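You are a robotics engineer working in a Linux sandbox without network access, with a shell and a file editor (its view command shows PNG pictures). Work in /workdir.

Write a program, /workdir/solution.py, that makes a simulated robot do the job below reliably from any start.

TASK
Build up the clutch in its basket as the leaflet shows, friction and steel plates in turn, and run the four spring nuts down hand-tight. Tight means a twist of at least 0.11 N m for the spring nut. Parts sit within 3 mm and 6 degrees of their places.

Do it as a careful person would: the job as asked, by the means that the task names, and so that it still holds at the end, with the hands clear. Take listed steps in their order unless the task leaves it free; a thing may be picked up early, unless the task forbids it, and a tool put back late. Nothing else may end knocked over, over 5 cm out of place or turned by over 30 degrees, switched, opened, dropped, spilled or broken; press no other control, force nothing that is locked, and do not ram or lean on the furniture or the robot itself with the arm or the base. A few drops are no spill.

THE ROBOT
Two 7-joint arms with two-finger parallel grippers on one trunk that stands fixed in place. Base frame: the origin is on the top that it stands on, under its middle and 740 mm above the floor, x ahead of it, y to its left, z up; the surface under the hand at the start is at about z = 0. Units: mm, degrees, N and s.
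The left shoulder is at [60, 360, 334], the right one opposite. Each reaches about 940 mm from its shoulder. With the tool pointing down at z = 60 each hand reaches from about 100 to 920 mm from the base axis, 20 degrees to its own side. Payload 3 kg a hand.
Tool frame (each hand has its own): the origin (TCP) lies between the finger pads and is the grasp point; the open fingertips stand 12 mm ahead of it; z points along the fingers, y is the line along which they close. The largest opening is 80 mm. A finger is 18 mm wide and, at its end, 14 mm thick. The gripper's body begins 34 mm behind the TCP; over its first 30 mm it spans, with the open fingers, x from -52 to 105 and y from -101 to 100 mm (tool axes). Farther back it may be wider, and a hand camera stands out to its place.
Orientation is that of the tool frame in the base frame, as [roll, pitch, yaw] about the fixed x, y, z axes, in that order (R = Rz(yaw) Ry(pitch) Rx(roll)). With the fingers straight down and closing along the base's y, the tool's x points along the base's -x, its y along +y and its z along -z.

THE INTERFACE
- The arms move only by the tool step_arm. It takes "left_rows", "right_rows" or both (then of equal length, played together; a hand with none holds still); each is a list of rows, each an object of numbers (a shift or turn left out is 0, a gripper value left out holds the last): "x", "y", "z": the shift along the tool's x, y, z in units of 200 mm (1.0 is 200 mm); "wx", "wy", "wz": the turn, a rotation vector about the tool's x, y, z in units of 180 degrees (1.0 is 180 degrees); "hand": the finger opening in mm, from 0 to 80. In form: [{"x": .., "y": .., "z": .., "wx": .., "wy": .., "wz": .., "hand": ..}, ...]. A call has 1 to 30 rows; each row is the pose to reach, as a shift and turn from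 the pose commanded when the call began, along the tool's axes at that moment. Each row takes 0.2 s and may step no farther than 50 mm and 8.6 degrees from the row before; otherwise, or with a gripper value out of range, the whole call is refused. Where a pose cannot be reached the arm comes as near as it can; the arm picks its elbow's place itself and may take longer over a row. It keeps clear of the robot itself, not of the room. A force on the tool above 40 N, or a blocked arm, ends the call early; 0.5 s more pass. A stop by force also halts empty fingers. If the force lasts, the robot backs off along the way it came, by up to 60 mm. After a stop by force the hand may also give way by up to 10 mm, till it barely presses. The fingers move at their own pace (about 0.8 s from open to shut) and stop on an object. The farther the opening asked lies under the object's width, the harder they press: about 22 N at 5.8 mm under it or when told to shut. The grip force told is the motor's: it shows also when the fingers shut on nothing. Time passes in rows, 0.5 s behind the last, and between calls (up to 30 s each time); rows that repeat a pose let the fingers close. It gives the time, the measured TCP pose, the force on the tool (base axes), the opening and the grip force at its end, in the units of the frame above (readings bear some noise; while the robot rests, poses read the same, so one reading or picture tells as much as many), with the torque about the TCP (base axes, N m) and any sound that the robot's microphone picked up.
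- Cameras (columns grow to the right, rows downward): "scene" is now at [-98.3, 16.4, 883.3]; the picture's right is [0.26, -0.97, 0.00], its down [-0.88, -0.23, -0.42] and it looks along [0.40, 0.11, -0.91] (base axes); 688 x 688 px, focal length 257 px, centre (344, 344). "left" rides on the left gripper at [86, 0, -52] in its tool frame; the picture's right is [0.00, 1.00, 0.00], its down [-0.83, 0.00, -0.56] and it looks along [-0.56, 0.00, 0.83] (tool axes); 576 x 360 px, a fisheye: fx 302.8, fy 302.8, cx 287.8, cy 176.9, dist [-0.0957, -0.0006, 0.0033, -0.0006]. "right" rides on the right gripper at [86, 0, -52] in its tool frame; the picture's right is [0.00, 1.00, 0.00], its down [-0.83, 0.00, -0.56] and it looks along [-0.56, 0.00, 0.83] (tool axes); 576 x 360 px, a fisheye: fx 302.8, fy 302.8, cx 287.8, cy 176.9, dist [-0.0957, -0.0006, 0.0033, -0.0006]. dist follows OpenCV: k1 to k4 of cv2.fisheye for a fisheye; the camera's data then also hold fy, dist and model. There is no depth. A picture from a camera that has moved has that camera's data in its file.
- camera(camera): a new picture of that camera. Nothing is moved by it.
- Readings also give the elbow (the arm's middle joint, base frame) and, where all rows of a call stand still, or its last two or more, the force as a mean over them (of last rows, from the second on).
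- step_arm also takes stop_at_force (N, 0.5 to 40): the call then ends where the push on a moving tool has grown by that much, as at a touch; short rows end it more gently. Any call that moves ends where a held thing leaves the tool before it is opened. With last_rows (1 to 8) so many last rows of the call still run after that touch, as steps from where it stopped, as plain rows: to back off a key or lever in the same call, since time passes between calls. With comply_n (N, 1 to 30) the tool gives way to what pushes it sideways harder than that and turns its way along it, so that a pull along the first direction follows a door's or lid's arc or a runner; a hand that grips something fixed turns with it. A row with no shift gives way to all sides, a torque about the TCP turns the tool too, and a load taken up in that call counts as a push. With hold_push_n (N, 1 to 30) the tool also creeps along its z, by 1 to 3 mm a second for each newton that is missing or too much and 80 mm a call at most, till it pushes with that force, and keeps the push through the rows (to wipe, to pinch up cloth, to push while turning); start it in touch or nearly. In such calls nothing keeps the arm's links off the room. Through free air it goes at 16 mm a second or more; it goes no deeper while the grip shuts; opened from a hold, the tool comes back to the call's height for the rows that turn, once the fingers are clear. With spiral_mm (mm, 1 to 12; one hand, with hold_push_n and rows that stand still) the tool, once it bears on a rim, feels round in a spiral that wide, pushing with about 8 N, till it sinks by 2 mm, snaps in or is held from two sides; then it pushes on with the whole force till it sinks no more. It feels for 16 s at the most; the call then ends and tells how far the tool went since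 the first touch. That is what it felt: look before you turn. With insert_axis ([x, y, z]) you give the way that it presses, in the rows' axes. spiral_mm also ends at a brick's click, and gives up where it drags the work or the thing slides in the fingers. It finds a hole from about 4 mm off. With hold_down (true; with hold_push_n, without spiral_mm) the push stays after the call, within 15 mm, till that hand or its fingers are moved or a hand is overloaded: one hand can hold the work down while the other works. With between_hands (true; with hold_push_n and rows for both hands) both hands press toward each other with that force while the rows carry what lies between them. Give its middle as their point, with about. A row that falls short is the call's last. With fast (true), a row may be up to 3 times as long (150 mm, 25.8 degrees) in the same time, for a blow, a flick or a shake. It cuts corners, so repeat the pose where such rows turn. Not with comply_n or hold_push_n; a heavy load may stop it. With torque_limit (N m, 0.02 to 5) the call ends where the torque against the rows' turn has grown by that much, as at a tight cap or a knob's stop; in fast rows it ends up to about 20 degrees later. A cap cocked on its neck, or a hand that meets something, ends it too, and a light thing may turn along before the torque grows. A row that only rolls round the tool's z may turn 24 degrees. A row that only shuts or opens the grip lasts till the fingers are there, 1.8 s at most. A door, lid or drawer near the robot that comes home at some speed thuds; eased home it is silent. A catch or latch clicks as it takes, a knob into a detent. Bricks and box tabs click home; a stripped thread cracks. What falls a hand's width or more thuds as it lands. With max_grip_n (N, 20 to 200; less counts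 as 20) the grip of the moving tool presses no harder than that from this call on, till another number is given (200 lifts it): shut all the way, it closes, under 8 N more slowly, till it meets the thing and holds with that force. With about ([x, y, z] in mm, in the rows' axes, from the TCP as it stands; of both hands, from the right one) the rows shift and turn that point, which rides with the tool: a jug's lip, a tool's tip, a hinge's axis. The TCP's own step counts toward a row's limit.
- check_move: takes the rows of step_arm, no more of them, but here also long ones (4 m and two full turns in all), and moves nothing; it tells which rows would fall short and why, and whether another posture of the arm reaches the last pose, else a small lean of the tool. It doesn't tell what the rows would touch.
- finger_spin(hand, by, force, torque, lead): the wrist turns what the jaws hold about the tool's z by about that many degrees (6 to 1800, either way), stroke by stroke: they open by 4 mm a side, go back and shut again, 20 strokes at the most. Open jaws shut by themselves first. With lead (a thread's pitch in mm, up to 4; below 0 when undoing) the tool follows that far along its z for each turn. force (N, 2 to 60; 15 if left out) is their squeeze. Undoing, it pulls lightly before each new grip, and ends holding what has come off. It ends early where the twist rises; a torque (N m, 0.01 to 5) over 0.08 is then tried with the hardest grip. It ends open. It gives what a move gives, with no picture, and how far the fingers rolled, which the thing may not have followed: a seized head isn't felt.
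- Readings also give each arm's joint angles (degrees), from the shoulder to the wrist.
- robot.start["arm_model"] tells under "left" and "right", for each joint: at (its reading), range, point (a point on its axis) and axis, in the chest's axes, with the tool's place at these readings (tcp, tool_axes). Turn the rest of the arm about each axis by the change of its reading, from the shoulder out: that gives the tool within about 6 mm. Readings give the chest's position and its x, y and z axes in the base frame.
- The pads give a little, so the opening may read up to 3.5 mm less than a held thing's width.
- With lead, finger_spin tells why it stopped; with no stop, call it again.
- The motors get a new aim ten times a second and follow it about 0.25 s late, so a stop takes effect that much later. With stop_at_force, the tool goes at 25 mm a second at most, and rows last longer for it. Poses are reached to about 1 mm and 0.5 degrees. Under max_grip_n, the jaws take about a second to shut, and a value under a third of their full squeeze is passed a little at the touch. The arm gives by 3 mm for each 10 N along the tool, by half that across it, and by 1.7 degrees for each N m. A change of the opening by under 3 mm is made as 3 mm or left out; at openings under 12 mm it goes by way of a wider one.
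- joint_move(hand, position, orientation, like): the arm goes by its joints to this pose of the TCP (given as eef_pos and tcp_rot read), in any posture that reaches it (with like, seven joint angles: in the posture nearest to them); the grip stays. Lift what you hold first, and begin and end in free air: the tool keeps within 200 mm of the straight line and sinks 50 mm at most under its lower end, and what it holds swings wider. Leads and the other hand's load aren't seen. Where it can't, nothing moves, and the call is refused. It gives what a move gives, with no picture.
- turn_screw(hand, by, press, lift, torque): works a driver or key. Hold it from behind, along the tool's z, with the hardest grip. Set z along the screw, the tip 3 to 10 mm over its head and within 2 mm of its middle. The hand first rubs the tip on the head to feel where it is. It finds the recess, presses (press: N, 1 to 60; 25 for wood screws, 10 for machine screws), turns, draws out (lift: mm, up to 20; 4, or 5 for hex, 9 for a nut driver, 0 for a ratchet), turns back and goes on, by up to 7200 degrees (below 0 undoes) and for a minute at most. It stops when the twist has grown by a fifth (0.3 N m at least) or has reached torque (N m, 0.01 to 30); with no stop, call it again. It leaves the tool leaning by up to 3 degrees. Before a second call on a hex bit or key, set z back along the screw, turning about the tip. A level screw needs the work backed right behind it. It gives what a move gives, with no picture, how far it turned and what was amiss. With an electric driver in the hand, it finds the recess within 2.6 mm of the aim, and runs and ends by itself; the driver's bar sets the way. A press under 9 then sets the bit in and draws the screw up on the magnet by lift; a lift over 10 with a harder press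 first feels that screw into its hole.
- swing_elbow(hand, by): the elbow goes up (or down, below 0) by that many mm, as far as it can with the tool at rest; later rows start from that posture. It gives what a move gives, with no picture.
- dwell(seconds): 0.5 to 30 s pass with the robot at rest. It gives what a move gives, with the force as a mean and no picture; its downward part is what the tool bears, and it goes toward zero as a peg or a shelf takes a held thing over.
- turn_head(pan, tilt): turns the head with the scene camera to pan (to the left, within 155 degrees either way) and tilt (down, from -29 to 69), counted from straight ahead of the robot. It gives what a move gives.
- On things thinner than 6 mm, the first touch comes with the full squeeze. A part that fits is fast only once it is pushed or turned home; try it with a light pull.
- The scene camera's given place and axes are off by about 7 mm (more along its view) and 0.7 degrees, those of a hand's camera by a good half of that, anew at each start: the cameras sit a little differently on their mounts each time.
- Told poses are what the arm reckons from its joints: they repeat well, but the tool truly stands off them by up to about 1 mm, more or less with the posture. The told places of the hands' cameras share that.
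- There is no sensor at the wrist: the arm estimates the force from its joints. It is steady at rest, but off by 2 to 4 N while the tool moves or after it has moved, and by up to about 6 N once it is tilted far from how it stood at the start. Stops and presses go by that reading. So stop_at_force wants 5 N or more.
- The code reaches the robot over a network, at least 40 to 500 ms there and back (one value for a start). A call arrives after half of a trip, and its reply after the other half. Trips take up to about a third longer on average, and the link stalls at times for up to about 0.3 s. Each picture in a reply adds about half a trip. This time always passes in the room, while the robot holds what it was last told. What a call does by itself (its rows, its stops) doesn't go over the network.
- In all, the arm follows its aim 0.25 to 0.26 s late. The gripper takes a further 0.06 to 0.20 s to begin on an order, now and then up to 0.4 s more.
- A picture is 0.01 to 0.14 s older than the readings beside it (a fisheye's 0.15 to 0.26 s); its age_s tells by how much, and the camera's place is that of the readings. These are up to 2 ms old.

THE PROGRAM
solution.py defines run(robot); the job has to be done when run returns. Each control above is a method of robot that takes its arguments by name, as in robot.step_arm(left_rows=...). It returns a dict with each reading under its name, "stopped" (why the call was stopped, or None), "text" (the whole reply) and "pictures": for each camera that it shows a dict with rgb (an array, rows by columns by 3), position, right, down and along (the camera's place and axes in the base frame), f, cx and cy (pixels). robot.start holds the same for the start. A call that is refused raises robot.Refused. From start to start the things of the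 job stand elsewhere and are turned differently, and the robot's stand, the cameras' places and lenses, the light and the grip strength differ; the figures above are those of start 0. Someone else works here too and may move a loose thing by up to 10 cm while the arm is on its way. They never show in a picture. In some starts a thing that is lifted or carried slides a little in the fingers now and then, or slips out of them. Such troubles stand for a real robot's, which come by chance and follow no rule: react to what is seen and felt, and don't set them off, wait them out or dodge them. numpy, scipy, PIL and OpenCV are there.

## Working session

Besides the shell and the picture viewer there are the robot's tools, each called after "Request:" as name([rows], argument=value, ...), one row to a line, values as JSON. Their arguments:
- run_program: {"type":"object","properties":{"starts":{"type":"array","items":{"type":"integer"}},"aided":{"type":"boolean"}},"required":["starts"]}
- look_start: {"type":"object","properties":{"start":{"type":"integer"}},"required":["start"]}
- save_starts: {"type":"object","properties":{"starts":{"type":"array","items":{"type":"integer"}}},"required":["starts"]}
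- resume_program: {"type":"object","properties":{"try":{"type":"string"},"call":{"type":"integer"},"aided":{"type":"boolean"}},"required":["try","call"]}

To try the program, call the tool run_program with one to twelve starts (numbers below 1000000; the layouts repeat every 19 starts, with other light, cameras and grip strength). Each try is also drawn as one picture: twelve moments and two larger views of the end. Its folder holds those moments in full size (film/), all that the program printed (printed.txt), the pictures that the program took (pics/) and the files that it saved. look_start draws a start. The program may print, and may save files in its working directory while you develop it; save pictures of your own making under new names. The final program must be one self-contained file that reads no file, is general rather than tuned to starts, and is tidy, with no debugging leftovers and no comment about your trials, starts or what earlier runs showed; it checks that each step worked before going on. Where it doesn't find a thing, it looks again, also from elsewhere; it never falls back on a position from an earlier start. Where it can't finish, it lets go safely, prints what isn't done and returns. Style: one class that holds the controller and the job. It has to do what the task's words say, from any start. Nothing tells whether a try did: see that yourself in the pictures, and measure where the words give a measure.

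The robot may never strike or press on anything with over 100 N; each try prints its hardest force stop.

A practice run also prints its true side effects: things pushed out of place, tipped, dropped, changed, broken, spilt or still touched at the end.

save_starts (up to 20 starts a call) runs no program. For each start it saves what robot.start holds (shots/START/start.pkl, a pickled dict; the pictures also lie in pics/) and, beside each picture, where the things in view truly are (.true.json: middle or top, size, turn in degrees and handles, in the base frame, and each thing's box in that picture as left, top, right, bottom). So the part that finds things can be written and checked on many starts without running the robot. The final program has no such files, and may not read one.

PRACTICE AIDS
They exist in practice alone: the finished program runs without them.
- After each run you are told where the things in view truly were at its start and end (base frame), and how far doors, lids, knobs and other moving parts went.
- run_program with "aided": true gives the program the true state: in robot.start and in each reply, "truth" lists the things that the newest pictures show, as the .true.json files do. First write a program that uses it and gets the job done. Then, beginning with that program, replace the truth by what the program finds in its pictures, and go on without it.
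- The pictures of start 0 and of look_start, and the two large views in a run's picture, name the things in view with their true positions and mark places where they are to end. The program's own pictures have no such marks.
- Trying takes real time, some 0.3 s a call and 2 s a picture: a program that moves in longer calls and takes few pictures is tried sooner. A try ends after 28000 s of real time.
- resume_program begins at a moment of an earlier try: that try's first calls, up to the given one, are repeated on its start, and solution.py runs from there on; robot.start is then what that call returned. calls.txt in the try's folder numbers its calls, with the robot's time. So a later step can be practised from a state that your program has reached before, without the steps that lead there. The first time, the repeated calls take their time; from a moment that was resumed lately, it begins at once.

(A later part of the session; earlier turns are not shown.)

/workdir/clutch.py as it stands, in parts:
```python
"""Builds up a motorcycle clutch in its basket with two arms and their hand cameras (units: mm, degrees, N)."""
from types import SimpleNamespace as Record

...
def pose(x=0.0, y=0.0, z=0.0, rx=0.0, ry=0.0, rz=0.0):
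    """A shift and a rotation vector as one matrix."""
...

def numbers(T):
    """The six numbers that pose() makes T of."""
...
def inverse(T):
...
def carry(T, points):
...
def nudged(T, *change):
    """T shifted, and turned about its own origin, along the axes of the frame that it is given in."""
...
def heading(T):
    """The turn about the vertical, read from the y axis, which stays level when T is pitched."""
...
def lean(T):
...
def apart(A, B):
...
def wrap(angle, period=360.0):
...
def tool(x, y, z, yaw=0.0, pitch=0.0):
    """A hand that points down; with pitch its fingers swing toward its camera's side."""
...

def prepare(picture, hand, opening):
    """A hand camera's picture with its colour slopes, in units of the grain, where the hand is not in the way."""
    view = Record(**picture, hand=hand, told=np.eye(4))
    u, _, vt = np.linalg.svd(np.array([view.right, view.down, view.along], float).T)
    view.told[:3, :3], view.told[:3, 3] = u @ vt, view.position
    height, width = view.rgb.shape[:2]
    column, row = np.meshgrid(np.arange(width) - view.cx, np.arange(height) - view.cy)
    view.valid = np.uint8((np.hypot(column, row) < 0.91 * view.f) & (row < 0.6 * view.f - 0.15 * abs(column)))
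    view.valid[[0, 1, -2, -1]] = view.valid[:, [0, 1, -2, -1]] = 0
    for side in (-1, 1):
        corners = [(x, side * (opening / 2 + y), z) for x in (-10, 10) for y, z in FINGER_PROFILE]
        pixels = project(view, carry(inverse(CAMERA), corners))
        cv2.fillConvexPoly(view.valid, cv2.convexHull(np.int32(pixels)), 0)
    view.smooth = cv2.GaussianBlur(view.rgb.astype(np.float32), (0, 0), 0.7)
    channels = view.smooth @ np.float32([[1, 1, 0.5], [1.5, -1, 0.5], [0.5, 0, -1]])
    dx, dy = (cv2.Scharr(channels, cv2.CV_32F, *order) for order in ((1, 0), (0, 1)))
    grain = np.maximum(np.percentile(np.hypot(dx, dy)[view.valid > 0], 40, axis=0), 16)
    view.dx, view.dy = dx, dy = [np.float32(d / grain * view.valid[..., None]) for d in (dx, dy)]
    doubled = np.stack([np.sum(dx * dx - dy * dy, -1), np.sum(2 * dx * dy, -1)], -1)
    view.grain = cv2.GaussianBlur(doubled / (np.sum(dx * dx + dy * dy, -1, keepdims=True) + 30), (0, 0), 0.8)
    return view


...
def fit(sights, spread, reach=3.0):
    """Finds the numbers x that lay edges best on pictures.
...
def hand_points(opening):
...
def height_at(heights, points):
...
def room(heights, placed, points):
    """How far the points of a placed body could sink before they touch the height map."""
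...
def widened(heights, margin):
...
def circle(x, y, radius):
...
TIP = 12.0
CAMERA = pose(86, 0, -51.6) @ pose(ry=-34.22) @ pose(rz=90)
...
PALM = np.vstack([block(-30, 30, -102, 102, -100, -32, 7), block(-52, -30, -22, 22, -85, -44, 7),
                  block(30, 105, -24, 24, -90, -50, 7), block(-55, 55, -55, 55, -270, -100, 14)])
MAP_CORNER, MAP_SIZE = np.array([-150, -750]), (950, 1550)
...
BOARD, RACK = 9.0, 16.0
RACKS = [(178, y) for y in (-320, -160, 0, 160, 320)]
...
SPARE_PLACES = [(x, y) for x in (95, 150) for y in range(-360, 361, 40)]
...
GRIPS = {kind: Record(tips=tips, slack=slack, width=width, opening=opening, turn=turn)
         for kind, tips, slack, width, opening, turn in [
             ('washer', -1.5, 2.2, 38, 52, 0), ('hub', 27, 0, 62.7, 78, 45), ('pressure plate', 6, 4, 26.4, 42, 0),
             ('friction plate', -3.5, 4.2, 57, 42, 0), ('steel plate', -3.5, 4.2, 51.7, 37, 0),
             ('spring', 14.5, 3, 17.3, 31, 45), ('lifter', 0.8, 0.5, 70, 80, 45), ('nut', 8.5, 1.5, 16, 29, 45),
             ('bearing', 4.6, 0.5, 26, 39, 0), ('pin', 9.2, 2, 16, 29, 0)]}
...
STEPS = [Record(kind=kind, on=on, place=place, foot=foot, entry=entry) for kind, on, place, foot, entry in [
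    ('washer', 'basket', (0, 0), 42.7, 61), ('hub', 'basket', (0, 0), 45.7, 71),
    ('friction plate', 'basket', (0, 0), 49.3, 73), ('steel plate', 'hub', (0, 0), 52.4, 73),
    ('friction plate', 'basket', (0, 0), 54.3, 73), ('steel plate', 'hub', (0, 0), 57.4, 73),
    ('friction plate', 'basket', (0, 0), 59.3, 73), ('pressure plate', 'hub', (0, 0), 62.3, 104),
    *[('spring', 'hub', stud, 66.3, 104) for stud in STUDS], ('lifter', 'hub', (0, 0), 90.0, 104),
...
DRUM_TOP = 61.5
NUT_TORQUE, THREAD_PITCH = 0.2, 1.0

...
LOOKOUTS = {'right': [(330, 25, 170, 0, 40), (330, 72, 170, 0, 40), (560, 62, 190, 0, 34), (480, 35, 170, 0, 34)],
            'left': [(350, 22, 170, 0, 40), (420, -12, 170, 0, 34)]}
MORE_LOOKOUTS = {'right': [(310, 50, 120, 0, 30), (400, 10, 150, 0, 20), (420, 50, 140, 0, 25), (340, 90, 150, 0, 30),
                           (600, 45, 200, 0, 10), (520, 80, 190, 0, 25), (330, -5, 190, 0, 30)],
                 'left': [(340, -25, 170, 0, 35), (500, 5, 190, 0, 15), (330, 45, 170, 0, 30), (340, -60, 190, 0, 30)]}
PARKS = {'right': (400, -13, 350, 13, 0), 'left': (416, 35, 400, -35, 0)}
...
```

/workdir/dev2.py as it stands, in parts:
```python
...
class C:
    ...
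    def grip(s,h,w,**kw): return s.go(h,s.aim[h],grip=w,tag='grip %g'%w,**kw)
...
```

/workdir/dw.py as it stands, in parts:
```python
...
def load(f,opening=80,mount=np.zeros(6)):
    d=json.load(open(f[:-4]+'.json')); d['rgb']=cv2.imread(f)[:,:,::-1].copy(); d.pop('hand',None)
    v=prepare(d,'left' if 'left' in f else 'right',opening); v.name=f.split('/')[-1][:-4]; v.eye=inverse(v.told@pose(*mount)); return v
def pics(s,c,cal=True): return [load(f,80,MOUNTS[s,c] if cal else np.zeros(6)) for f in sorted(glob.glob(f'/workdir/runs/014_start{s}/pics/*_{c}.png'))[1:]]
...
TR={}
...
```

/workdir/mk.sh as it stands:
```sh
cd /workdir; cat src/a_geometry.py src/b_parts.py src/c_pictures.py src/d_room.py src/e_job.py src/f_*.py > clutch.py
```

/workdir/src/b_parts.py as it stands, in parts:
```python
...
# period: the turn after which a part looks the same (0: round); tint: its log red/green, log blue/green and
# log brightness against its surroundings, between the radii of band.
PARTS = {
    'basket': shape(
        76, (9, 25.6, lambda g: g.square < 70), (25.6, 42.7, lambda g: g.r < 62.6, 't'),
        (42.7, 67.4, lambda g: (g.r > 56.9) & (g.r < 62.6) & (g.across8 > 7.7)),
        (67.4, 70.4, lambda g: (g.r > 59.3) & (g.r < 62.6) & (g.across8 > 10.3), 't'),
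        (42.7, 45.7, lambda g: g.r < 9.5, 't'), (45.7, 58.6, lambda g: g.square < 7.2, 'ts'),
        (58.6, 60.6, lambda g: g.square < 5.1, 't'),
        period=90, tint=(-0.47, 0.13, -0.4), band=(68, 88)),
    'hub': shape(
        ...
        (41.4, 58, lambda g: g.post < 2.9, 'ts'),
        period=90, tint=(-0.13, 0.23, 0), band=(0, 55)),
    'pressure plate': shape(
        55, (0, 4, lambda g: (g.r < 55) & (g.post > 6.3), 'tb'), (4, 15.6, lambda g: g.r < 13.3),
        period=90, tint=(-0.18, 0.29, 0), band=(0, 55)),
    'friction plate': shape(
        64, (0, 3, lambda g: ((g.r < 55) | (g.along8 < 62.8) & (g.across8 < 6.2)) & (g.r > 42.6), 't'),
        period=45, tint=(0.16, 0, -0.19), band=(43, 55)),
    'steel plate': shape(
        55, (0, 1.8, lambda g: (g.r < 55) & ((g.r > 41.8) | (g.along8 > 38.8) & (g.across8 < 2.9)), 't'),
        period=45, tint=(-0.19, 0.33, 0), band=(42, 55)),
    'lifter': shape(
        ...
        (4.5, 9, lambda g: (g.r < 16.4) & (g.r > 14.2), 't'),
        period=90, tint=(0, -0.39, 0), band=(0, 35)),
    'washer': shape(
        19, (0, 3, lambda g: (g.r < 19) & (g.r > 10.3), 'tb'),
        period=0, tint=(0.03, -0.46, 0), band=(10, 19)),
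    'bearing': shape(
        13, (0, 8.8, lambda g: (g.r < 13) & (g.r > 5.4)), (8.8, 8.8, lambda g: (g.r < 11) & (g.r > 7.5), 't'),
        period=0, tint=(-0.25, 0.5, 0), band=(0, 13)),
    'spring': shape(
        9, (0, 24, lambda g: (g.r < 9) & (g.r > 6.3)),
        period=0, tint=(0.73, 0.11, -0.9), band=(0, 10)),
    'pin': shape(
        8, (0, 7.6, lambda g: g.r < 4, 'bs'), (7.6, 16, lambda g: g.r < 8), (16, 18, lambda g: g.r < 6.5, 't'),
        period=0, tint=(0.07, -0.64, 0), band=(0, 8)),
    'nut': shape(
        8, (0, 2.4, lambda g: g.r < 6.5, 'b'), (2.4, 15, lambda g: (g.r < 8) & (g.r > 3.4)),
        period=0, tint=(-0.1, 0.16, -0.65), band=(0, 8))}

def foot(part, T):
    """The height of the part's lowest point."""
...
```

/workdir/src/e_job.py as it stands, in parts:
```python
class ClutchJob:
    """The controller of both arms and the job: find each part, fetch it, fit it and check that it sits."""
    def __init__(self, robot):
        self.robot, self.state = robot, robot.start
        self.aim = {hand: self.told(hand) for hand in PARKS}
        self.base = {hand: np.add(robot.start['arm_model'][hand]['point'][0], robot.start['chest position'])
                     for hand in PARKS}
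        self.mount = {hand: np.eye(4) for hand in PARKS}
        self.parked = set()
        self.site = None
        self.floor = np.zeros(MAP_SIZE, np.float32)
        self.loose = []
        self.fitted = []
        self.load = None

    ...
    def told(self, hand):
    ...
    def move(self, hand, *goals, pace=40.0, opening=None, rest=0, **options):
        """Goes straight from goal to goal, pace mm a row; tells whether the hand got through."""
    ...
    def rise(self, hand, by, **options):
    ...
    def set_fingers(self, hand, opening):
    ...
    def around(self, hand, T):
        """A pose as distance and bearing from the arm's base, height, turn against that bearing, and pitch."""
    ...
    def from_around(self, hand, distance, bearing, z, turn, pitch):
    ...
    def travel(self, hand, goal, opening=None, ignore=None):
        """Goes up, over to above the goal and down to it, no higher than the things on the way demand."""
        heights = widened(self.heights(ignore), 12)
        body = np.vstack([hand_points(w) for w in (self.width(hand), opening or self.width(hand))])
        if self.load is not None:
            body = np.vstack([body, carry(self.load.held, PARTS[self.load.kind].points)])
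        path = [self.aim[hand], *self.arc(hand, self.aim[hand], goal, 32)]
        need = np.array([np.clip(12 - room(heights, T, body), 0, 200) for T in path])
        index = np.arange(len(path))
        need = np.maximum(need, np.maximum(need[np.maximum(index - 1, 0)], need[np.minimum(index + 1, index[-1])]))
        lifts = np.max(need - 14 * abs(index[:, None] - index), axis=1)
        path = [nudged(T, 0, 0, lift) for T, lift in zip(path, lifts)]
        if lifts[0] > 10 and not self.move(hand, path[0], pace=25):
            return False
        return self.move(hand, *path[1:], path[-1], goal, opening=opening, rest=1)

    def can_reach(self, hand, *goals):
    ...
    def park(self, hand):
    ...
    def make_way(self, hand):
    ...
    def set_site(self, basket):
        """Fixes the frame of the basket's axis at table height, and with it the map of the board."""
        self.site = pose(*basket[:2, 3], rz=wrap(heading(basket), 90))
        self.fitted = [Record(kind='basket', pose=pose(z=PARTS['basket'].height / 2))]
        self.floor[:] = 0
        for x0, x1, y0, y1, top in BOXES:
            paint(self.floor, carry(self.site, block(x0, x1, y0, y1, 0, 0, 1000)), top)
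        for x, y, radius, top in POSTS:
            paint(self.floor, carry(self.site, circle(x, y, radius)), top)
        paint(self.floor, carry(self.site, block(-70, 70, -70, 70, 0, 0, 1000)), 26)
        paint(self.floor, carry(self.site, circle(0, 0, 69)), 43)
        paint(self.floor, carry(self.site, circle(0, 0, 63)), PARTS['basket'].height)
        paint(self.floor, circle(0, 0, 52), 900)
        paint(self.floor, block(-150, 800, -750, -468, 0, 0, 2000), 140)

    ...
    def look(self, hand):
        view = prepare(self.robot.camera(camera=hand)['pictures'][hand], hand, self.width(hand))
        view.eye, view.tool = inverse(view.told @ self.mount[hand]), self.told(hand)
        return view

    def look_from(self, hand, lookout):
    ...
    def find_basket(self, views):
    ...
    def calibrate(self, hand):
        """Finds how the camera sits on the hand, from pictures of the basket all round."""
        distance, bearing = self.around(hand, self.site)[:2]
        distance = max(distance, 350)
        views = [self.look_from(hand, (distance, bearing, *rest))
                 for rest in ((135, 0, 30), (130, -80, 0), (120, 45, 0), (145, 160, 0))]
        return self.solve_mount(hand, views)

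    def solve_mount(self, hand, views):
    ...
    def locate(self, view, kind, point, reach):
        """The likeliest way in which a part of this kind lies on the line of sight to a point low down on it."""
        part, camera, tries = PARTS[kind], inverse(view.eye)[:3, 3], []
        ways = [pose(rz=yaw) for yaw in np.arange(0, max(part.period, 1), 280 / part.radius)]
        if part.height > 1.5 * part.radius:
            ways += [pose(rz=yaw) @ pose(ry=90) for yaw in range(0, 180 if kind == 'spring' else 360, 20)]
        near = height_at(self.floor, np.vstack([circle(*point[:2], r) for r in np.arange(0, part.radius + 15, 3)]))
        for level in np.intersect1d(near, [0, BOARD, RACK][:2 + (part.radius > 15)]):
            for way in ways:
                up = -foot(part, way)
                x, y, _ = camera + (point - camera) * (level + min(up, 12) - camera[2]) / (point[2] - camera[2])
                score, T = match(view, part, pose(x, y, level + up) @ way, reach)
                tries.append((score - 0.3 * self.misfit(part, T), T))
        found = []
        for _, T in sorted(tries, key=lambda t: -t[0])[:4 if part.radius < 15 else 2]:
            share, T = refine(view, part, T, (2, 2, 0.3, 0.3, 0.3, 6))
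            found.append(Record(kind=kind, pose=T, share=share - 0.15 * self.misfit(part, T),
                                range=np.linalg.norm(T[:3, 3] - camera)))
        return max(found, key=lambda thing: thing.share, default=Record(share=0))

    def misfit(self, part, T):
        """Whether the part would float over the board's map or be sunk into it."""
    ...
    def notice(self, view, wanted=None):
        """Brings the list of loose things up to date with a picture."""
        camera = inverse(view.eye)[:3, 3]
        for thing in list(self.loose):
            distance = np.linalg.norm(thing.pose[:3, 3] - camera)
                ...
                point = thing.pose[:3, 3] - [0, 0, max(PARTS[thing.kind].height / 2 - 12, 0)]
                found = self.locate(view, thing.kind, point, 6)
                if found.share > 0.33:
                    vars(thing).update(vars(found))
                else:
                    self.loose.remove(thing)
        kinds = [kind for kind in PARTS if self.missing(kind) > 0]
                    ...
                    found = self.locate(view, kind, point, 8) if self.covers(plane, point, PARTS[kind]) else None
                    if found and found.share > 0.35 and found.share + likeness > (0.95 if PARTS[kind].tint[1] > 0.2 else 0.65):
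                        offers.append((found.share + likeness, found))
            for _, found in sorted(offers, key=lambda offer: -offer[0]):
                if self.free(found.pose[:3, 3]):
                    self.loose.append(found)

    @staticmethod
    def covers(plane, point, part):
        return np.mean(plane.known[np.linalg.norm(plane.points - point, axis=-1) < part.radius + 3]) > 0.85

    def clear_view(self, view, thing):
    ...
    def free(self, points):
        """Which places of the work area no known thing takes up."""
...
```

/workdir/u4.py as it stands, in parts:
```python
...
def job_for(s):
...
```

View /workdir/v/a.png

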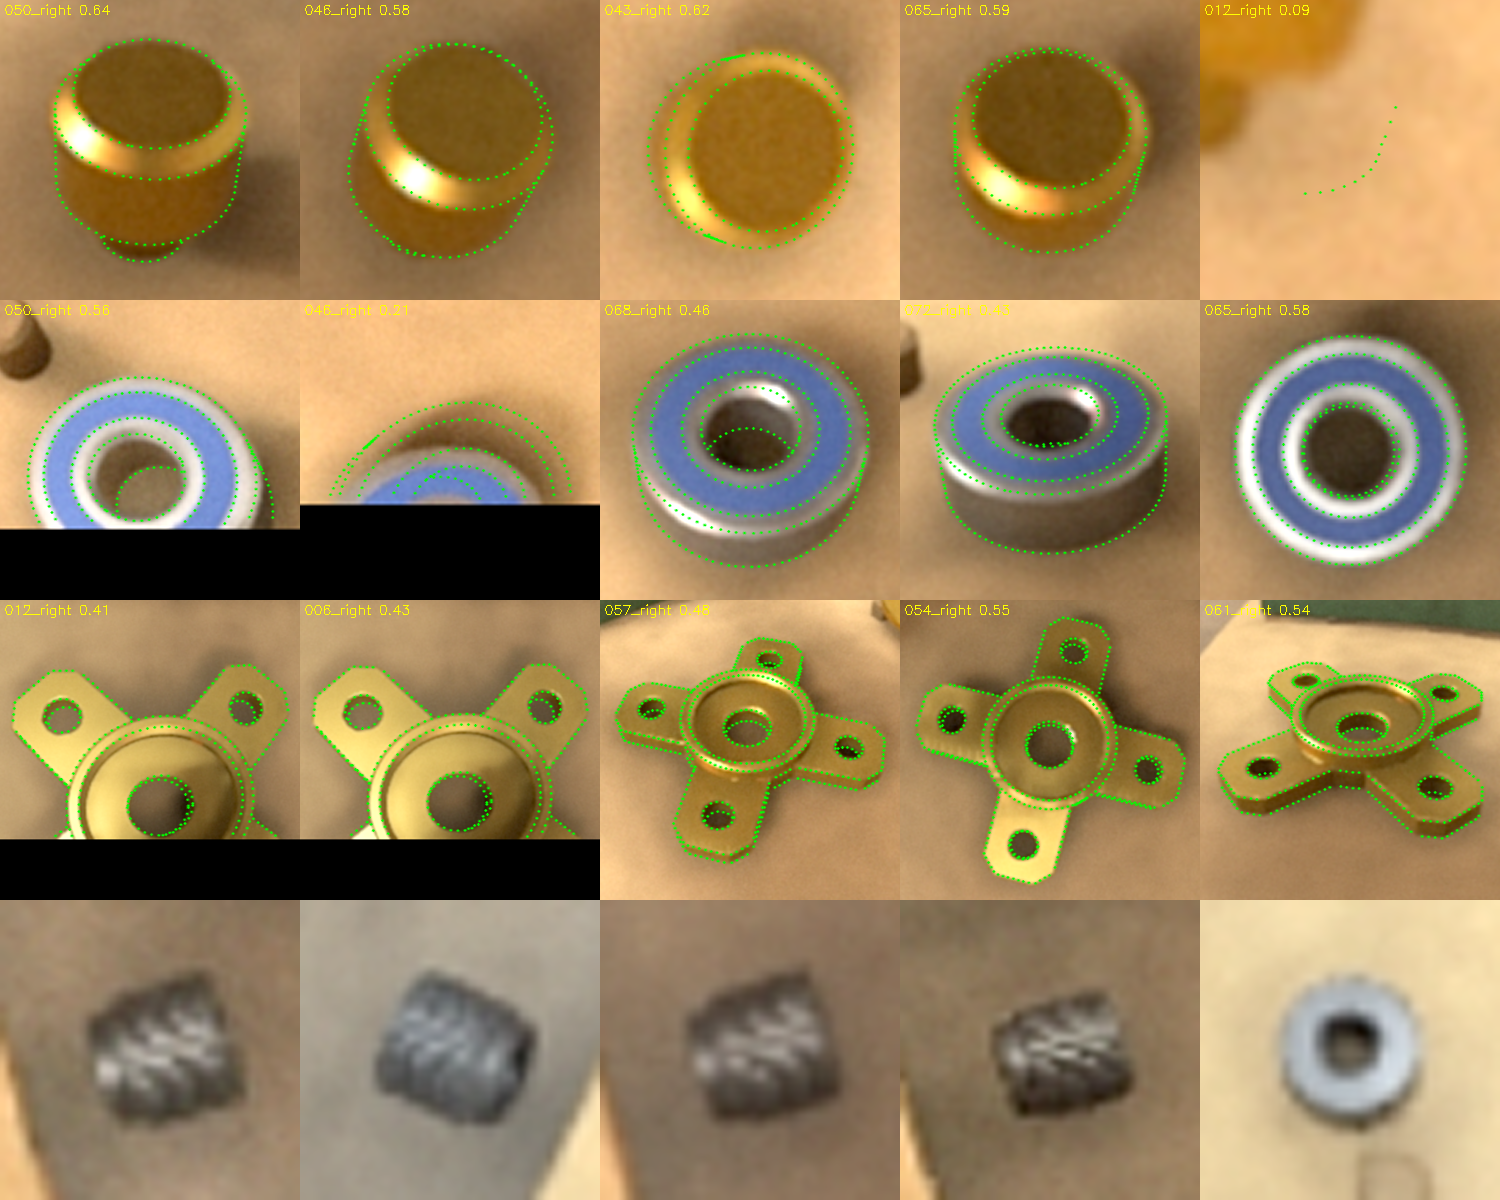

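```bash
cd /workdir && python - <<'EOF'
s=open('src/e_job.py').read()
s=s.replace("""                if found.share > 0.33:
                    vars(thing).update(vars(found))
                else:
                    self.loose.remove(thing)""","""                if found.share > 0.25:
                    vars(thing).update(vars(found))
                else:
                    self.forget(thing)""")
s=s.replace("found.share > 0.35 and found.share + likeness > (0.95 if PARTS[kind].tint[1] > 0.2 else 0.65)","found.share > 0.25 and found.share + likeness > PARTS[kind].proof")
s=s.replace("""                if self.free(found.pose[:3, 3]):
                    self.loose.append(found)
""","""                if self.free(found.pose[:3, 3]):
                    self.loose = [t for t in self.loose if apart(t.pose, found.pose) > PARTS[found.kind].radius]
                    self.loose.append(Record(**vars(found), failed=[]))

    def forget(self, thing):
        self.loose = [t for t in self.loose if t is not thing]
""")
s=s.replace("""        view = prepare(self.robot.camera(camera=hand)['pictures'][hand], hand, self.width(hand))
        view.eye, view.tool = inverse(view.told @ self.mount[hand]), self.told(hand)
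""","""        picture = self.robot.camera(camera=hand)['pictures'][hand]
        view = prepare(picture, CAMERA @ self.mount[hand], self.width(hand))
        view.eye, view.hand = inverse(view.told @ self.mount[hand]), hand
""")
s=s.replace("""        views = [self.look_from(hand, (distance, bearing, *rest))
                 for rest in ((135, 0, 30), (130, -80, 0), (120, 45, 0), (145, 160, 0))]
        return self.solve_mount(hand, views)
""","""        for higher in (0, 25):
            views = [self.look_from(hand, (distance, bearing, z + higher, turn, pitch))
                     for z, turn, pitch in ((135, 0, 30), (130, -80, 0), (120, 45, 0), (145, 160, 0))]
            if self.solve_mount(hand, views):
                return views
        raise RuntimeError(f'the {hand} camera cannot be set up on the basket')
""")
s=s.replace("""            ways += [pose(rz=yaw) @ pose(ry=90) for yaw in range(0, 180 if kind == 'spring' else 360, 20)]
""","""            ways += [pose(rz=yaw) @ pose(ry=90) for yaw in range(0, 180 if kind == 'spring' else 360, 20)]
            ways += [pose(ry=180)] * (kind != 'spring')
""")
s=s.replace("share=share - 0.15 * self.misfit(part, T),","share=share - 0.15 * self.misfit(part, T) - 0.05 * (lean(T) > 135),")
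s=s.replace("""        if lifts[0] > 10 and not self.move(hand, path[0], pace=25):""","""        if lifts[0] > 10 and not self.move(hand, path[0], pace=25 if self.load is None else 12):""")
open('src/e_job.py','w').write(s)
s=open('src/c_pictures.py').read()
s=s.replace("def prepare(picture, hand, opening):","def prepare(picture, camera, opening):").replace("Record(**picture, hand=hand, told","Record(**picture, told").replace("carry(inverse(CAMERA), corners)","carry(inverse(camera), corners)")
open('src/c_pictures.py','w').write(s)
s=open('src/b_parts.py').read()
for t,p in (("band=(68, 88)",0),("0.23, 0), band=(0, 55)",0.85),("0.29, 0), band=(0, 55)",0.95),("band=(43, 55)",0.7),("band=(42, 55)",1.05),("band=(0, 35)",0.65),("band=(10, 19)",0.75),("band=(0, 13)",0.8),("band=(0, 10)",0.75),("0.64, 0), band=(0, 8)",0.7),("-0.65), band=(0, 8)",0.7)):
    assert s.count(t)==1,t
    if p: s=s.replace(t,t+', proof=%g'%p)
s=s.replace("between the radii of band.","between the radii of band; proof: how well tint and edges together\n# must match before a blot in a picture counts as this part.")
open('src/b_parts.py','w').write(s)
s=open('dw.py').read()
s=s.replace("v=prepare(d,'left' if 'left' in f else 'right',opening);","v=prepare(d,CAMERA@pose(*mount),opening); v.hand='left' if 'left' in f else 'right';")
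open('dw.py','w').write(s)
EOF
cat > src/f_work.py <<'EOF'
    def survey(self):
        """Finds the basket, sets up both cameras on it and lists the loose parts."""
        views = [self.look_from('right', lookout) for lookout in LOOKOUTS['right']]
        basket = self.find_basket(views[::-1][:2])
        for lookout in MORE_LOOKOUTS['right']:
            if basket is None:
                basket = self.find_basket([self.look_from('right', lookout)])
        if basket is None:
            raise RuntimeError('the basket is not to be found')
        self.set_site(basket)
        views += self.calibrate('right')[:1]
        views += [self.look_from('left', lookout) for lookout in LOOKOUTS['left']] + self.calibrate('left')[:1]
        for view in views:
            view.eye = inverse(view.told @ self.mount[view.hand])
            self.notice(view)
        for kind in ('hub', 'pressure plate'):
            self.search(kind)

    def search(self, kind, near=None):
        """Looks round, beginning near a given pose, until a loose part of this kind is known."""
        lookouts = [(hand, lookout) for hand in PARKS for lookout in LOOKOUTS[hand] + MORE_LOOKOUTS[hand]]
        if near is None:
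            near = self.last_seen.get(kind, self.site @ pose(y=250 if PARTS[kind].radius > 50 else -300))
        lookouts.sort(key=lambda at: apart(self.from_around(at[0], *at[1]) @ CAMERA, near)
                      + 150 * (at[0] in self.parked))
        for hand, lookout in lookouts:
            if any(thing.kind == kind for thing in self.loose):
                break
            self.notice(self.look_from(hand, lookout))
        return [thing for thing in self.loose if thing.kind == kind]

    # ------------------------------------------------------------ planning

    def strain(self, hand, T):
        """A rough cost of a pose for the arm; infinite where it is plainly out of reach."""
        fingers, turn = T[:3, 2], self.around(hand, T)[3]
        to_shoulder = self.base[hand] - T[:3, 3] + 207 * fingers
        aside = to_shoulder - (to_shoulder @ fingers) * fingers
        stretch = np.linalg.norm(to_shoulder - 88 * aside / np.linalg.norm(aside))
        if not (220 < stretch < 700 and -105 < turn < 195):
            return np.inf
        return 12 * ((turn - 35) / 120) ** 2 + 0.4 * max(270 - stretch, stretch - 640, 0) + 8 * (hand == 'left')

    def grasp(self, thing, yaw, pitch, heights):
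        """One way to take a thing, or None where the hand has no room."""
        part, grip, (x, y, z) = PARTS[thing.kind], GRIPS[thing.kind], thing.pose[:3, 3]
        width, tips, slack, margin = grip.width, grip.tips, grip.slack, grip.opening - grip.width
        if lean(thing.pose) > 45 and abs(pose(rz=yaw)[:3, 1] @ thing.pose[:3, 2]) < 0.7:
            T, slack = tool(x, y, z, yaw, pitch) @ pose(z=-10.3), 2.0
        else:
            if lean(thing.pose) > 45:
                width, tips, slack = part.height, 3.0, 7.0
            corner = 8.6 * np.cos(np.radians(pitch)) + 9 * abs(np.sin(np.radians(pitch)))
            T = tool(x, y, foot(part, thing.pose) + tips + corner, yaw, pitch) @ pose(z=8.6 - TIP)
        body = np.vstack([hand_points(width), hand_points(width + margin)[len(PALM):]])
        lift = max(0.5 - room(heights[0], T, body), 0)
        if lift > slack:
            return None
        T = nudged(T, 0, 0, lift)
        return Record(pose=T, yaw=yaw, pitch=pitch, width=width, opening=min(width + margin, 80), body=body,
                      cost=0.4 * abs(pitch) + 3 * lift + sum(12 * (room(wider, T, body) < 0) for wider in heights[1:]))

    def grasps(self, thing, heights):
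        """The ways in which either hand may take a thing, the best first."""
        part, found = PARTS[thing.kind], []
        if 45 < lean(thing.pose) < 135:
            yaws = np.degrees(np.arctan2(*thing.pose[1::-1, 2])) + np.arange(0, 360, 90)
        else:
            yaws = heading(thing.pose) + GRIPS[thing.kind].turn + np.arange(0, 360, part.period or 15)
        pitches = PITCHES if part.radius < 10 else PITCHES[:4] if part.height > 15 else [0]
        for yaw, pitch in product(yaws, pitches):
            take = self.grasp(thing, yaw, pitch, heights)
            for hand in PARKS if take else ():
                again = sum(h == hand and abs(wrap(y - yaw)) < 25 and abs(p - pitch) < 12 for h, y, p in thing.failed)
                found.append(Record(**{**vars(take), 'cost': take.cost + 40 * again + self.strain(hand, take.pose)}, hand=hand))
        return sorted((take for take in found if take.cost < np.inf), key=lambda take: take.cost)

    def support(self, step):
        """The fitted part that locates a step's part."""
        return [thing for thing in self.fitted if thing.kind == step.on][-1]

    def seat(self, step, support):
        """A step's part in its place, given the pose of the part that locates it."""
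        x, y, _ = carry(pose(*support[:2, 3], rz=heading(support)), [*step.place, 0])
        return pose(x, y, step.foot + PARTS[step.kind].height / 2, rz=heading(support))

    def hand_at(self, step, support, held, yaw):
        """The hand's pose, turned near yaw, that sets the held part in its place."""
        part, seat = PARTS[step.kind], self.seat(step, support)
        lying = tool(0, 0, 0, yaw) @ held
        twist = heading(lying) - heading(seat)
        return seat @ pose(rz=twist - (wrap(twist, part.period) if part.period else 0)) @ inverse(held)

    def way_in(self, step, take, held):
        """The hand's pose with the part in its place, for a part held upright from above."""
        if take.pitch or lean(take.pose @ held) > 10:
            return None
        support = self.site @ self.support(step).pose
        goals = [self.hand_at(step, support, held, heading(self.site) + GRIPS[step.kind].turn + yaw)
                 for yaw in range(0, 360, 90)]
        goal = min(goals, key=lambda T: self.strain(take.hand, T))
        return goal if self.strain(take.hand, goal) < np.inf else None

    def way_down(self, kind, take, held, heights, stand):
        """The hand's pose that sets a part down, standing or lying, where the right hand can take it from above."""
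        part, best, least = PARTS[kind], None, np.inf
        places = carry(self.site, [(x, y, 0) for x, y in RACKS + (SPARE_PLACES if part.radius < 40 else [])])
        places = sorted(places, key=lambda place: np.hypot(*(place - take.pose[:3, 3])[:2]))
        clear = [place for place in places if self.strain('right', tool(*place)) < 15
                 and all(np.hypot(*(t.pose[:3, 3] - place)[:2]) > PARTS[t.kind].radius + part.radius + 25 for t in self.loose)
                 and (part.radius > 40 or height_at(self.floor, circle(*place[:2], part.radius + 8)).max() <= BOARD)]
        for pitch in PITCHES:
            tilt = lean(tool(0, 0, 0, 0, pitch) @ held)
            off = abs(tilt - 90) if not stand else min(tilt, 180 - tilt) if kind == 'spring' else tilt
            if off > (11 if part.radius < 10 else 5):
                continue
            for (x, y, _), yaw in product(clear[:6], range(0, 360, 30)):
                T = tool(0, 0, 0, yaw, pitch)
                P = T @ held
                T = nudged(T, x - P[0, 3], y - P[1, 3], (RACK if part.radius > 40 else BOARD) - foot(part, P))
                lift = max(1 - room(heights, T, take.body), 0)
                radial = pose(rz=self.around('right', T)[1])[:3, 0]
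                cost = (self.strain(take.hand, T) + 0.3 * abs(pitch) + 2 * off + 8 * lift + 0.04 * apart(T, take.pose)
                        + (0 if stand else 40 * (1 - abs(P[:3, 2] @ radial)))
                        + (abs(wrap(heading(P) - heading(self.site), part.period)) if part.period else 0))
                if lift < 3 and cost < least:
                    best, least = nudged(T, 0, 0, lift), cost
        return best

    def maps(self, thing):
        heights = self.heights(thing)
        return [widened(heights, margin) for margin in (1, 3, 5)]

    def plan(self, things, step):
        """How to fit one of the things at once, else how to set it down better; None if none can be taken."""
        options = []
        for thing in things:
            heights = self.maps(thing)
            options += [(take, thing, heights[2]) for take in self.grasps(thing, heights)]
        options.sort(key=lambda option: option[0].cost)
        for aim in ('fit', 'stand', 'lay')[step is None:]:
            refused = []
            for take, thing, heights in options:
                if len(refused) > 24 or any(t is thing and r.hand == take.hand and abs(r.pitch - take.pitch) < 3
                                            and abs(wrap(r.yaw - take.yaw)) < 20 for r, t in refused):
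                    continue
                held = inverse(take.pose) @ thing.pose
                goal = (self.way_in(step, take, held) if aim == 'fit'
                        else self.way_down(thing.kind, take, held, heights, aim == 'stand'))
                if goal is not None:
                    self.make_way(take.hand)
                    above = nudged(take.pose, 0, 0, LOOK_HEIGHT)
                    if self.can_reach(take.hand, above, take.pose, above, nudged(goal, 0, 0, 50), goal):
                        return Record(**vars(take), thing=thing, aim=aim, goal=goal)
                    refused.append((take, thing))
        return None

    # ------------------------------------------------------------ handling

    def lower(self, hand, goal, pace, force=6):
        """Feels down to a pose; tells how far above it the hand has come to rest."""
        self.move(hand, goal, pace=pace, stop_at_force=force)
        return self.told(hand)[2, 3] - goal[2, 3]

    def holding(self, hand):
        return abs(self.width(hand) - self.load.width) < 3

    def let_go(self, hand, rise=LOOK_HEIGHT):
        self.set_fingers(hand, self.load.opening)
        self.load = None
        self.move(hand, nudged(self.aim[hand], 0, 0, 12), nudged(self.aim[hand], 0, 0, rise), pace=12, rest=1)

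    def pick(self, plan):
        """Looks at the planned thing from close by and takes it; tells whether the hand holds it."""
        hand, thing, part, expected = plan.hand, plan.thing, PARTS[plan.thing.kind], plan.thing.pose
        self.last_seen[thing.kind] = expected
        thing.failed.append((hand, plan.yaw, plan.pitch))
        if not self.travel(hand, nudged(plan.pose, 0, 0, LOOK_HEIGHT), min(plan.opening + abs(plan.pitch) / 2, 80)):
            return False
        far = self.look(hand)
        self.notice(far, thing)
        if not any(t is thing for t in self.loose):
            return False
        change = numbers(thing.pose @ inverse(expected))[3:]
        turn = wrap(change[2], part.period) if part.period else 0
        if 45 < lean(thing.pose) < 135:
            turn = wrap(np.degrees(np.arctan2(*thing.pose[1::-1, 2]) - np.arctan2(*expected[1::-1, 2])), 180 if thing.kind == 'spring' else 360)
        if apart(thing.pose, expected) > 12 or abs(turn) > 20 or abs(lean(thing.pose) - lean(expected)) > 45:
            thing.failed.pop()
            return False
        take = self.grasp(thing, plan.yaw + turn, plan.pitch, self.maps(thing))
        if take is None:
            return False
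        self.move(hand, nudged(take.pose, 0, 0, 30), opening=take.opening, pace=12, rest=1)
        if self.lower(hand, take.pose, 4) > 1.6:
            self.rise(hand, LOOK_HEIGHT, pace=12)
            return False
        self.set_fingers(hand, 0 if take.opening > take.width else take.width + 9)
        self.load = Record(kind=thing.kind, width=take.width, opening=take.opening, body=take.body, pose=take.pose, hand=hand)
        if not self.holding(hand):
            self.let_go(hand)
            return False
        self.load.width = self.width(hand)
        self.load.held = self.measure_hold(far, self.look(hand), part, thing.pose)
        self.forget(thing)
        return True

    def measure_hold(self, far, near, part, seen):
        """The part's pose in the hand, from the pictures before and after gripping; the fingers have centred it."""
        hand = self.told(near.hand)
        held = inverse(hand) @ seen
        centring = pose(y=-held[1, 3])

        def before(x):
            return hand @ nudged(held, *x[:6])

        def after(x):
            return nudged(centring @ held, x[0] + x[6], x[7], x[2], x[3], x[4], x[5] + x[8])

        x, _ = fit([(far, part, lambda x: far.eye @ before(x), ()), (near, part, lambda x: near.eye @ hand @ after(x), ())],
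                   (1.5, 1.5, 0.7, 0.4, 0.4, 1.5, 0.2 + 0.5 * (part.radius > 30), 0.5, 2))
        return after(x)

    def set_down(self, hand, goal):
        """Carries the load to a free place and leaves it there."""
        kind = self.load.kind
        self.travel(hand, nudged(goal, 0, 0, 14))
        if self.holding(hand):
            self.lower(hand, nudged(goal, 0, 0, -0.5), 2)
            self.load.pose = self.told(hand) @ self.load.held
        else:
            self.load.pose = None
        placed = self.load.pose
        self.load.opening += 8 * np.sign(self.load.opening - self.load.width) * (PARTS[kind].radius < 10)
        self.let_go(hand)
        self.last_seen[kind] = self.told(hand)
        if placed is not None:
            thing = Record(kind=kind, pose=placed, share=0, range=0, failed=[])
            self.loose.append(thing)
            self.notice(self.look(hand), thing)

    def sight_assembly(self, view, step, part, placed, spread):
        """Fits the assembly and one more part to a picture.

        Gives the pose of the basket, of the part that locates the step, and the further part's share and pose.
        """
        site, support = self.seen_site[view.hand], self.support(step)
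        solids = [(PARTS[t.kind], view.eye @ site @ t.pose, t) for t in self.fitted if PARTS[t.kind].height > 5]
        solids.append((part, view.eye @ placed, None))

        def shifted(x):
            return nudged(site, *x[6:9], 0, 0, x[9])

        def located(x):
            return nudged(shifted(x) @ support.pose, *x[10:12], 0, 0, 0, x[12])

        def sight(solid, thing, where):
            return view, solid, lambda x: view.eye @ where(x), [(p, T) for p, T, t in solids if t is not thing]

        sights = [sight(part, None, lambda x: nudged(placed, *x[:6])), sight(PARTS[step.on], support, located)]
        if step.on != 'basket':
            sights.append(sight(PARTS['basket'], self.fitted[0], lambda x: shifted(x) @ self.fitted[0].pose))
        play = [0.01] * 3 if step.on == 'basket' else [0.3, 0.3, 0.7]
        x, shares = fit(sights, [*spread, 1.5, 1.5, 0.5, 0.5, *play], 3.5)
        self.seen_site[view.hand] = shifted(x)
        return Record(site=shifted(x), support=located(x), pose=nudged(placed, *x[:6]), share=shares[0], shares=shares)

    def install(self, hand, step, goal):
        """Brings the load over its place, lines it up by eye and feels it in; tells whether it is in place."""
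        part, yaw, hover = PARTS[step.kind], heading(goal), step.entry + 4 - step.foot
        self.travel(hand, nudged(goal, 0, 0, 116 - step.foot))
        for attempt in range(3):
            if not self.holding(hand):
                break
            self.lower(hand, nudged(goal, 0, 0, hover), 5)
            self.move(hand, self.aim[hand])
            seen = self.sight_assembly(self.look(hand), step, part, self.told(hand) @ self.load.held, (0.3, 0.3, 0.3, 0.4, 0.4, 0.7))
            self.load.held = inverse(self.told(hand)) @ seen.pose
            goal = self.hand_at(step, seen.support, self.load.held, yaw)
            self.move(hand, nudged(goal, 0, 0, hover), pace=3, rest=1)
            under_tips = DRUM_TOP if step.kind.endswith(('n plate', 'l plate')) else step.foot
            rest = max(under_tips + TIP - goal[2, 3], THREAD if step.kind == 'nut' else 0, 0)
            if self.lower(hand, nudged(goal, 0, 0, rest - 2), 2) < 4:
                return self.finish(hand, step)
            self.move(hand, nudged(goal, 0, 0, hover), pace=5)
        raise RuntimeError(f'the {step.kind} does not go in')

    def finish(self, hand, step):
        if step.kind == 'nut':
            for _ in range(8):
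                self.state = self.robot.finger_spin(hand=hand, by=1800, force=15, torque=NUT_TORQUE, lead=THREAD_PITCH)
                self.aim[hand] = self.told(hand)
                if self.state['stopped']:
                    break
        self.let_go(hand, 135 - min(self.aim[hand][2, 3], 105))
        seat = self.seat(step, self.seen_site[hand] @ self.support(step).pose)
        seen = self.sight_assembly(self.look(hand), step, PARTS[step.kind], seat, (1, 1, 1.5, 1.5, 1.5, 2))
        self.fitted.append(Record(kind=step.kind, pose=inverse(seen.site) @ seen.pose))
        return True

    # ------------------------------------------------------------ the job

    def work_on(self, step):
        """One go at a step: fits its part, or at least brings that nearer."""
        things = self.search(step.kind)
        if not things:
            raise RuntimeError(f'no {step.kind} is to be found')
        plan = self.plan(things, step)
        if plan is None:
            raise RuntimeError(f'no {step.kind} can be taken')
        if self.pick(plan):
            if plan.aim == 'fit':
                self.install(plan.hand, step, plan.goal)
            else:
                self.set_down(plan.hand, plan.goal)

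    def build(self):
        if self.site is None:
            self.survey()
        while len(self.fitted) <= len(STEPS):
            done = len(self.fitted)
            for _ in range(16):
                if len(self.fitted) == done:
                    self.work_on(STEPS[done - 1])
            if len(self.fitted) == done:
                raise RuntimeError(f'the {STEPS[done - 1].kind} could not be fitted')

    def run(self):
        try:
            self.build()
            print('The clutch is built up and its nuts are tight.')
        except (RuntimeError, self.robot.Refused) as trouble:
            print(f'Not finished: {trouble}. Still to fit:', ', '.join(s.kind for s in STEPS[max(len(self.fitted) - 1, 0):]))
        for hand in PARKS:
            self.park(hand)


def run(robot):
    ClutchJob(robot).run()
EOF
python - <<'EOF'
s=open('/workdir/src/a_geometry.py').read()
s=s.replace("from types import","from itertools import product\nfrom types import")
open('/workdir/src/a_geometry.py','w').write(s)
s=open('/workdir/src/d_room.py').read()
s=s.replace("NUT_TORQUE, THREAD_PITCH = 0.2, 1.0","NUT_TORQUE, THREAD_PITCH, THREAD = 0.2, 1.0, 10.5\nPITCHES = [0, 18, 30, 40, 47, 52, 57, -20, -28, -33]\nLOOK_HEIGHT = 50.0")
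open('/workdir/src/d_room.py','w').write(s)
s=open('/workdir/src/e_job.py').read()
s=s.replace("        self.loose = []\n        self.fitted = []\n","        self.seen_site = {}\n        self.loose = []\n        self.last_seen = {}\n        self.fitted = []\n")
s=s.replace("        self.fitted = [Record(kind='basket'","        self.seen_site = dict.fromkeys(PARKS, self.site)\n        self.fitted = [Record(kind='basket'")
open('/workdir/src/e_job.py','w').write(s)
EOF
cat > devrun.py <<'EOF'
"""Development wrapper: traces the job into log.txt, pickles its state, resumes from a pickle."""
import sys,os,pickle,time,traceback,resource,json
sys.path.insert(0,'/workdir')
import numpy as np
import clutch
from clutch import *
cv2.setNumThreads(1)
np.set_printoptions(precision=2,suppress=True,linewidth=220)
LOG=None
def log(*a): print(*a,file=LOG,flush=True)
NAMES={'thrust washer':'washer','clutch hub':'hub','lifter plate':'lifter','clutch spring':'spring','release bearing':'bearing','push pin':'pin','spring nut':'nut'}
def short(v):
    if isinstance(v,np.ndarray) and v.shape==(4,4):
        if v[2,2]<-0.3 and abs(v[2,1])<0.3: return '<%.1f %.1f %.1f yaw %.1f tilt %.1f>'%(*v[:3,3],heading(v),180-lean(v))
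        return '<%.2f %.2f %.2f yaw %.1f lean %.1f ax %.2f %.2f>'%(*v[:3,3],heading(v),lean(v),*v[:2,2])
    if isinstance(v,Record):
        if hasattr(v,'rgb'): return 'view%s'%getattr(v,'n','')
        if hasattr(v,'slabs'): return 'part'
        return '{'+' '.join('%s=%s'%(k,short(x)) for k,x in vars(v).items() if k not in('body','failed','place','entry','on'))+'}'
    if isinstance(v,(list,tuple)): return '['+', '.join(map(short,v))+']' if len(v)<7 else '[..%d]'%len(v)
    if isinstance(v,np.ndarray) and v.size>20: return 'array'
    if isinstance(v,(float,np.floating)): return '%.2f'%v
    return str(v)
class Spy:
    def __init__(s,robot,n=0): s.r=robot; s.start=robot.start; s.Refused=robot.Refused; s.n=n; s.truth=[]; s.t=0
    def __getattr__(s,name):
        def call(**kw):
            s.n+=1
            try: r=getattr(s.r,name)(**kw)
            except s.Refused as e: log('   #%d'%s.n,name,'REFUSED',e); raise
            s.t=r.get('time_s',s.t)
            if r.get('truth'): s.truth=r['truth']
            h='left' if 'left_rows' in kw or kw.get('hand')=='left' else 'right'
            extra={k:v for k,v in r.items() if not k.startswith(('left_','right_','chest','head','text','time','pict','stopped','truth'))}
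            if name=='check_move':
                if 'every row' not in r['text']: log('   #%d check'%s.n,str(extra)[:330])
            elif name!='camera' and (r['stopped'] or extra or name!='step_arm' or len(kw)>1 or (len(kw[h+'_rows'])==1 and 'hand' in kw[h+'_rows'][0])):
                log('   #%d t%.0f'%(s.n,s.t),name[:6],h[0],r[h+'_eef_pos'],'F',r[h+'_contact_force'],'M',r[h+'_wrist_torque'],'w',r[h+'_grip_width'],r[h+'_grip_force'],str(r['stopped'] or '')[:170],str(extra)[:300] if extra else '')
            return r
        return call
class Dev(ClutchJob):
    def look(s,hand):
        v=super().look(hand); v.n=s.robot.n
        pickle.dump(dict(n=v.n,hand=hand,eye=v.eye,width=s.width(hand),tool=s.told(hand),mount=numbers(s.mount[hand]),position=v.position,truth=s.robot.truth,load=s.load and Record(**{k:x for k,x in vars(s.load).items() if k!='body'}),fitted=s.fitted,site=s.seen_site.get(hand),loose=s.loose),open('looks.pkl','ab'))
        return v
    def truth(s,kind,T):
        c=[t for t in s.robot.truth if NAMES.get(t['name'],t['name'])==kind]
        if c: t=min(c,key=lambda t:np.linalg.norm(t['centre']-T[:3,3])); log('      truth',kind,t['centre'],t['yaw'],t['tilt'])
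    def work_on(s,step):
        pickle.dump({k:v for k,v in vars(s).items() if k not in('robot','state','floor')},open('job_%d.pkl'%s.robot.n,'wb'))
        log('== step',len(s.fitted),step.kind,'call',s.robot.n,'t %.0f cpu %.0f'%(s.robot.t,time.process_time()))
        if len(s.fitted)>s.stop_after: raise RuntimeError('dev stop')
        return super().work_on(step)
    def notice(s,view,wanted=None):
        old=list(s.loose); super().notice(view,wanted)
        for t in s.loose:
            if t is wanted or not any(t is o for o in old): log('   seen' if t is wanted else '   new',short(view),short(t))
        for o in old:
            if not any(t is o for t in s.loose): log('   gone',short(view),short(o))
        if wanted: s.truth(wanted.kind,wanted.pose)
    def sight_assembly(s,view,step,part,placed,*a,**k):
        r=super().sight_assembly(view,step,part,placed,*a,**k); log('   sight',short(view),'moved',numbers(inverse(pose(*placed[:3,3]))@r.pose@inverse(placed)@pose(*placed[:3,3])),short(r)); s.truth(step.kind,r.pose); return r
def traced(name):
    f=getattr(Dev,name)
    def g(s,*a,**k):
        r=f(s,*a,**k); log('  ',name,' '.join(short(x) for x in a if isinstance(x,str)),'->',short(r)); return r
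    setattr(Dev,name,g)
for n in 'plan pick measure_hold install solve_mount find_basket lower tighten check_seat settle'.split():
    if hasattr(Dev,n): traced(n)
def run(robot,resume=None,stop_after=99,hook=None):
    global LOG
    LOG=open('log.txt','w')
    j=Dev(Spy(robot,int(resume.split('_')[-1][:-4]) if resume else 0)) if not resume or 'arm_model' in robot.start else None
    if resume:
        j=Dev.__new__(Dev); vars(j).update(pickle.load(open('/workdir/runs/'+resume,'rb'))); j.robot=Spy(robot,int(resume.split('_')[-1][:-4])); j.floor=np.zeros(MAP_SIZE,np.float32)
        keep=j.fitted,j.seen_site; j.set_site(j.site); j.fitted,j.seen_site=keep
        j.state=robot.start if 'left_eef_pos' in robot.start else j.robot.dwell(seconds=0.5)
    j.stop_after=stop_after
    try: (hook or Dev.run)(j)
    except Exception: log(traceback.format_exc()); print(traceback.format_exc()[-700:])
    print('fitted',len(j.fitted)-1,'calls',j.robot.n,'t %.0f cpu %.0f mem %d'%(j.robot.t,time.process_time(),resource.getrusage(0).ru_maxrss/1024))
EOF
cat > solution.py <<'EOF'
import sys; sys.path.insert(0,'/workdir')
import devrun
def run(robot): devrun.run(robot,stop_after=13)
EOF
sh mk.sh; python u4.py 6 13 17 | grep -E "^\{|pin|nut"; cat > u7.py <<'EOF'
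from u4 import *
# offline planner check on every layout's true places
class R:
    Refused=KeyError
for s in range(19):
    j=job_for(s); j.set_site(pose(232 if s in(7,18) else 282,130,35.2)); j.make_way=lambda h:None; j.can_reach=lambda *a:True
    for n,p,y,t in TR[s]: j.loose.append(Record(kind=n,pose=pose(*p,rz=y)@pose(ry=t) if not t else pose(*p,rz=0 if p[1]>-295 else 90)@pose(ry=-90),failed=[],range=1,share=1))
    out=[]; t0=time.process_time()
    for st in STEPS:
        th=[t for t in j.loose if t.kind==st.kind]
        if th:
            p=j.plan(th,st)
            if p is None: out.append('NONE '+st.kind+str(th[0].pose[:2,3])); j.forget(th[0])
            else:
                if p.aim!='fit' or p.hand!='right': out.append('%s:%s%s/%d'%(st.kind[:4],p.hand[0],p.aim[0],p.pitch))
                j.forget(p.thing)
        j.fitted.append(Record(kind=st.kind,pose=j.seat(st,j.support(st).pose)))
    print(s,'%.1f'%(time.process_time()-t0),' '.join(out))
EOF
python u7.py
```

```text
   nut             [181.18 -88.06   7.96] lean 90 axis [-1.    0.06] share 0.50 range 331 err 0.2 
   pin             [335.42   6.16  18.02] lean 0 axis [-0.  0.] share 0.32 range 239 err 175.2 
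   nut             [304.67 249.77  16.98] lean 90 axis [-0.99  0.11] share 0.53 range 254 err 359.8 
   nut             [336.94 252.05  17.01] lean 90 axis [ 0.94 -0.34] share 0.36 range 262 err 374.2 
{'washer': 1, 'nut': -1}
   pin             [335.17   9.11  17.97] lean 0 axis [-0.  0.] share 0.28 range 230 err 183.8 
   pin             [ 350.15 -174.72   17.96] lean 0 axis [0. 0.] share 0.33 range 249 err 1.1 
{'washer': 1, 'pin': -1}
   nut             [ 180.63 -150.4     7.93] lean 90 axis [-1.    0.01] share 0.56 range 304 err 57.2 
   pin             [ 363.69 -229.71   17.97] lean 0 axis [ 0. -0.] share 0.27 range 244 err 0.8 
   pin             [337.93   5.54  18.02] lean 0 axis [-0.  0.] share 0.32 range 226 err 236.0 
{'washer': 1, 'pin': -1}
0 2.1 fric:lf/0 fric:lf/0 pres:lf/0 spri:lf/0 spri:lf/0 spri:ls/-28 nut:lf/0
1 2.8 fric:lf/0 fric:lf/0 pres:ls/30 spri:lf/0 spri:ls/0 spri:lf/0 nut:lf/0
2 2.5 fric:lf/0 fric:lf/0 pres:ls/40 spri:lf/0 spri:lf/0 spri:lf/0 nut:lf/0
3 2.6 fric:lf/0 fric:lf/0 pres:ls/40 spri:lf/0 spri:lf/0 spri:rs/18 spri:lf/0
4 2.1 fric:lf/0 fric:lf/0 pres:lf/0 spri:lf/0 spri:lf/0 spri:ls/0 spri:ls/-28 nut:lf/0Traceback (most recent call last):
  File "/workdir/u7.py", line 12, in <module>
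    p=j.plan(th,st)
  File "/workdir/clutch.py", line 864, in plan
    heights = self.maps(thing)
  File "/workdir/clutch.py", line 857, in maps
    heights = self.heights(thing)
  File "/workdir/clutch.py", line 580, in heights
    points = carry(T, PARTS[kind].points)
                      ~~~~~^^^^^^
KeyError: 'clutch leaflet'
```

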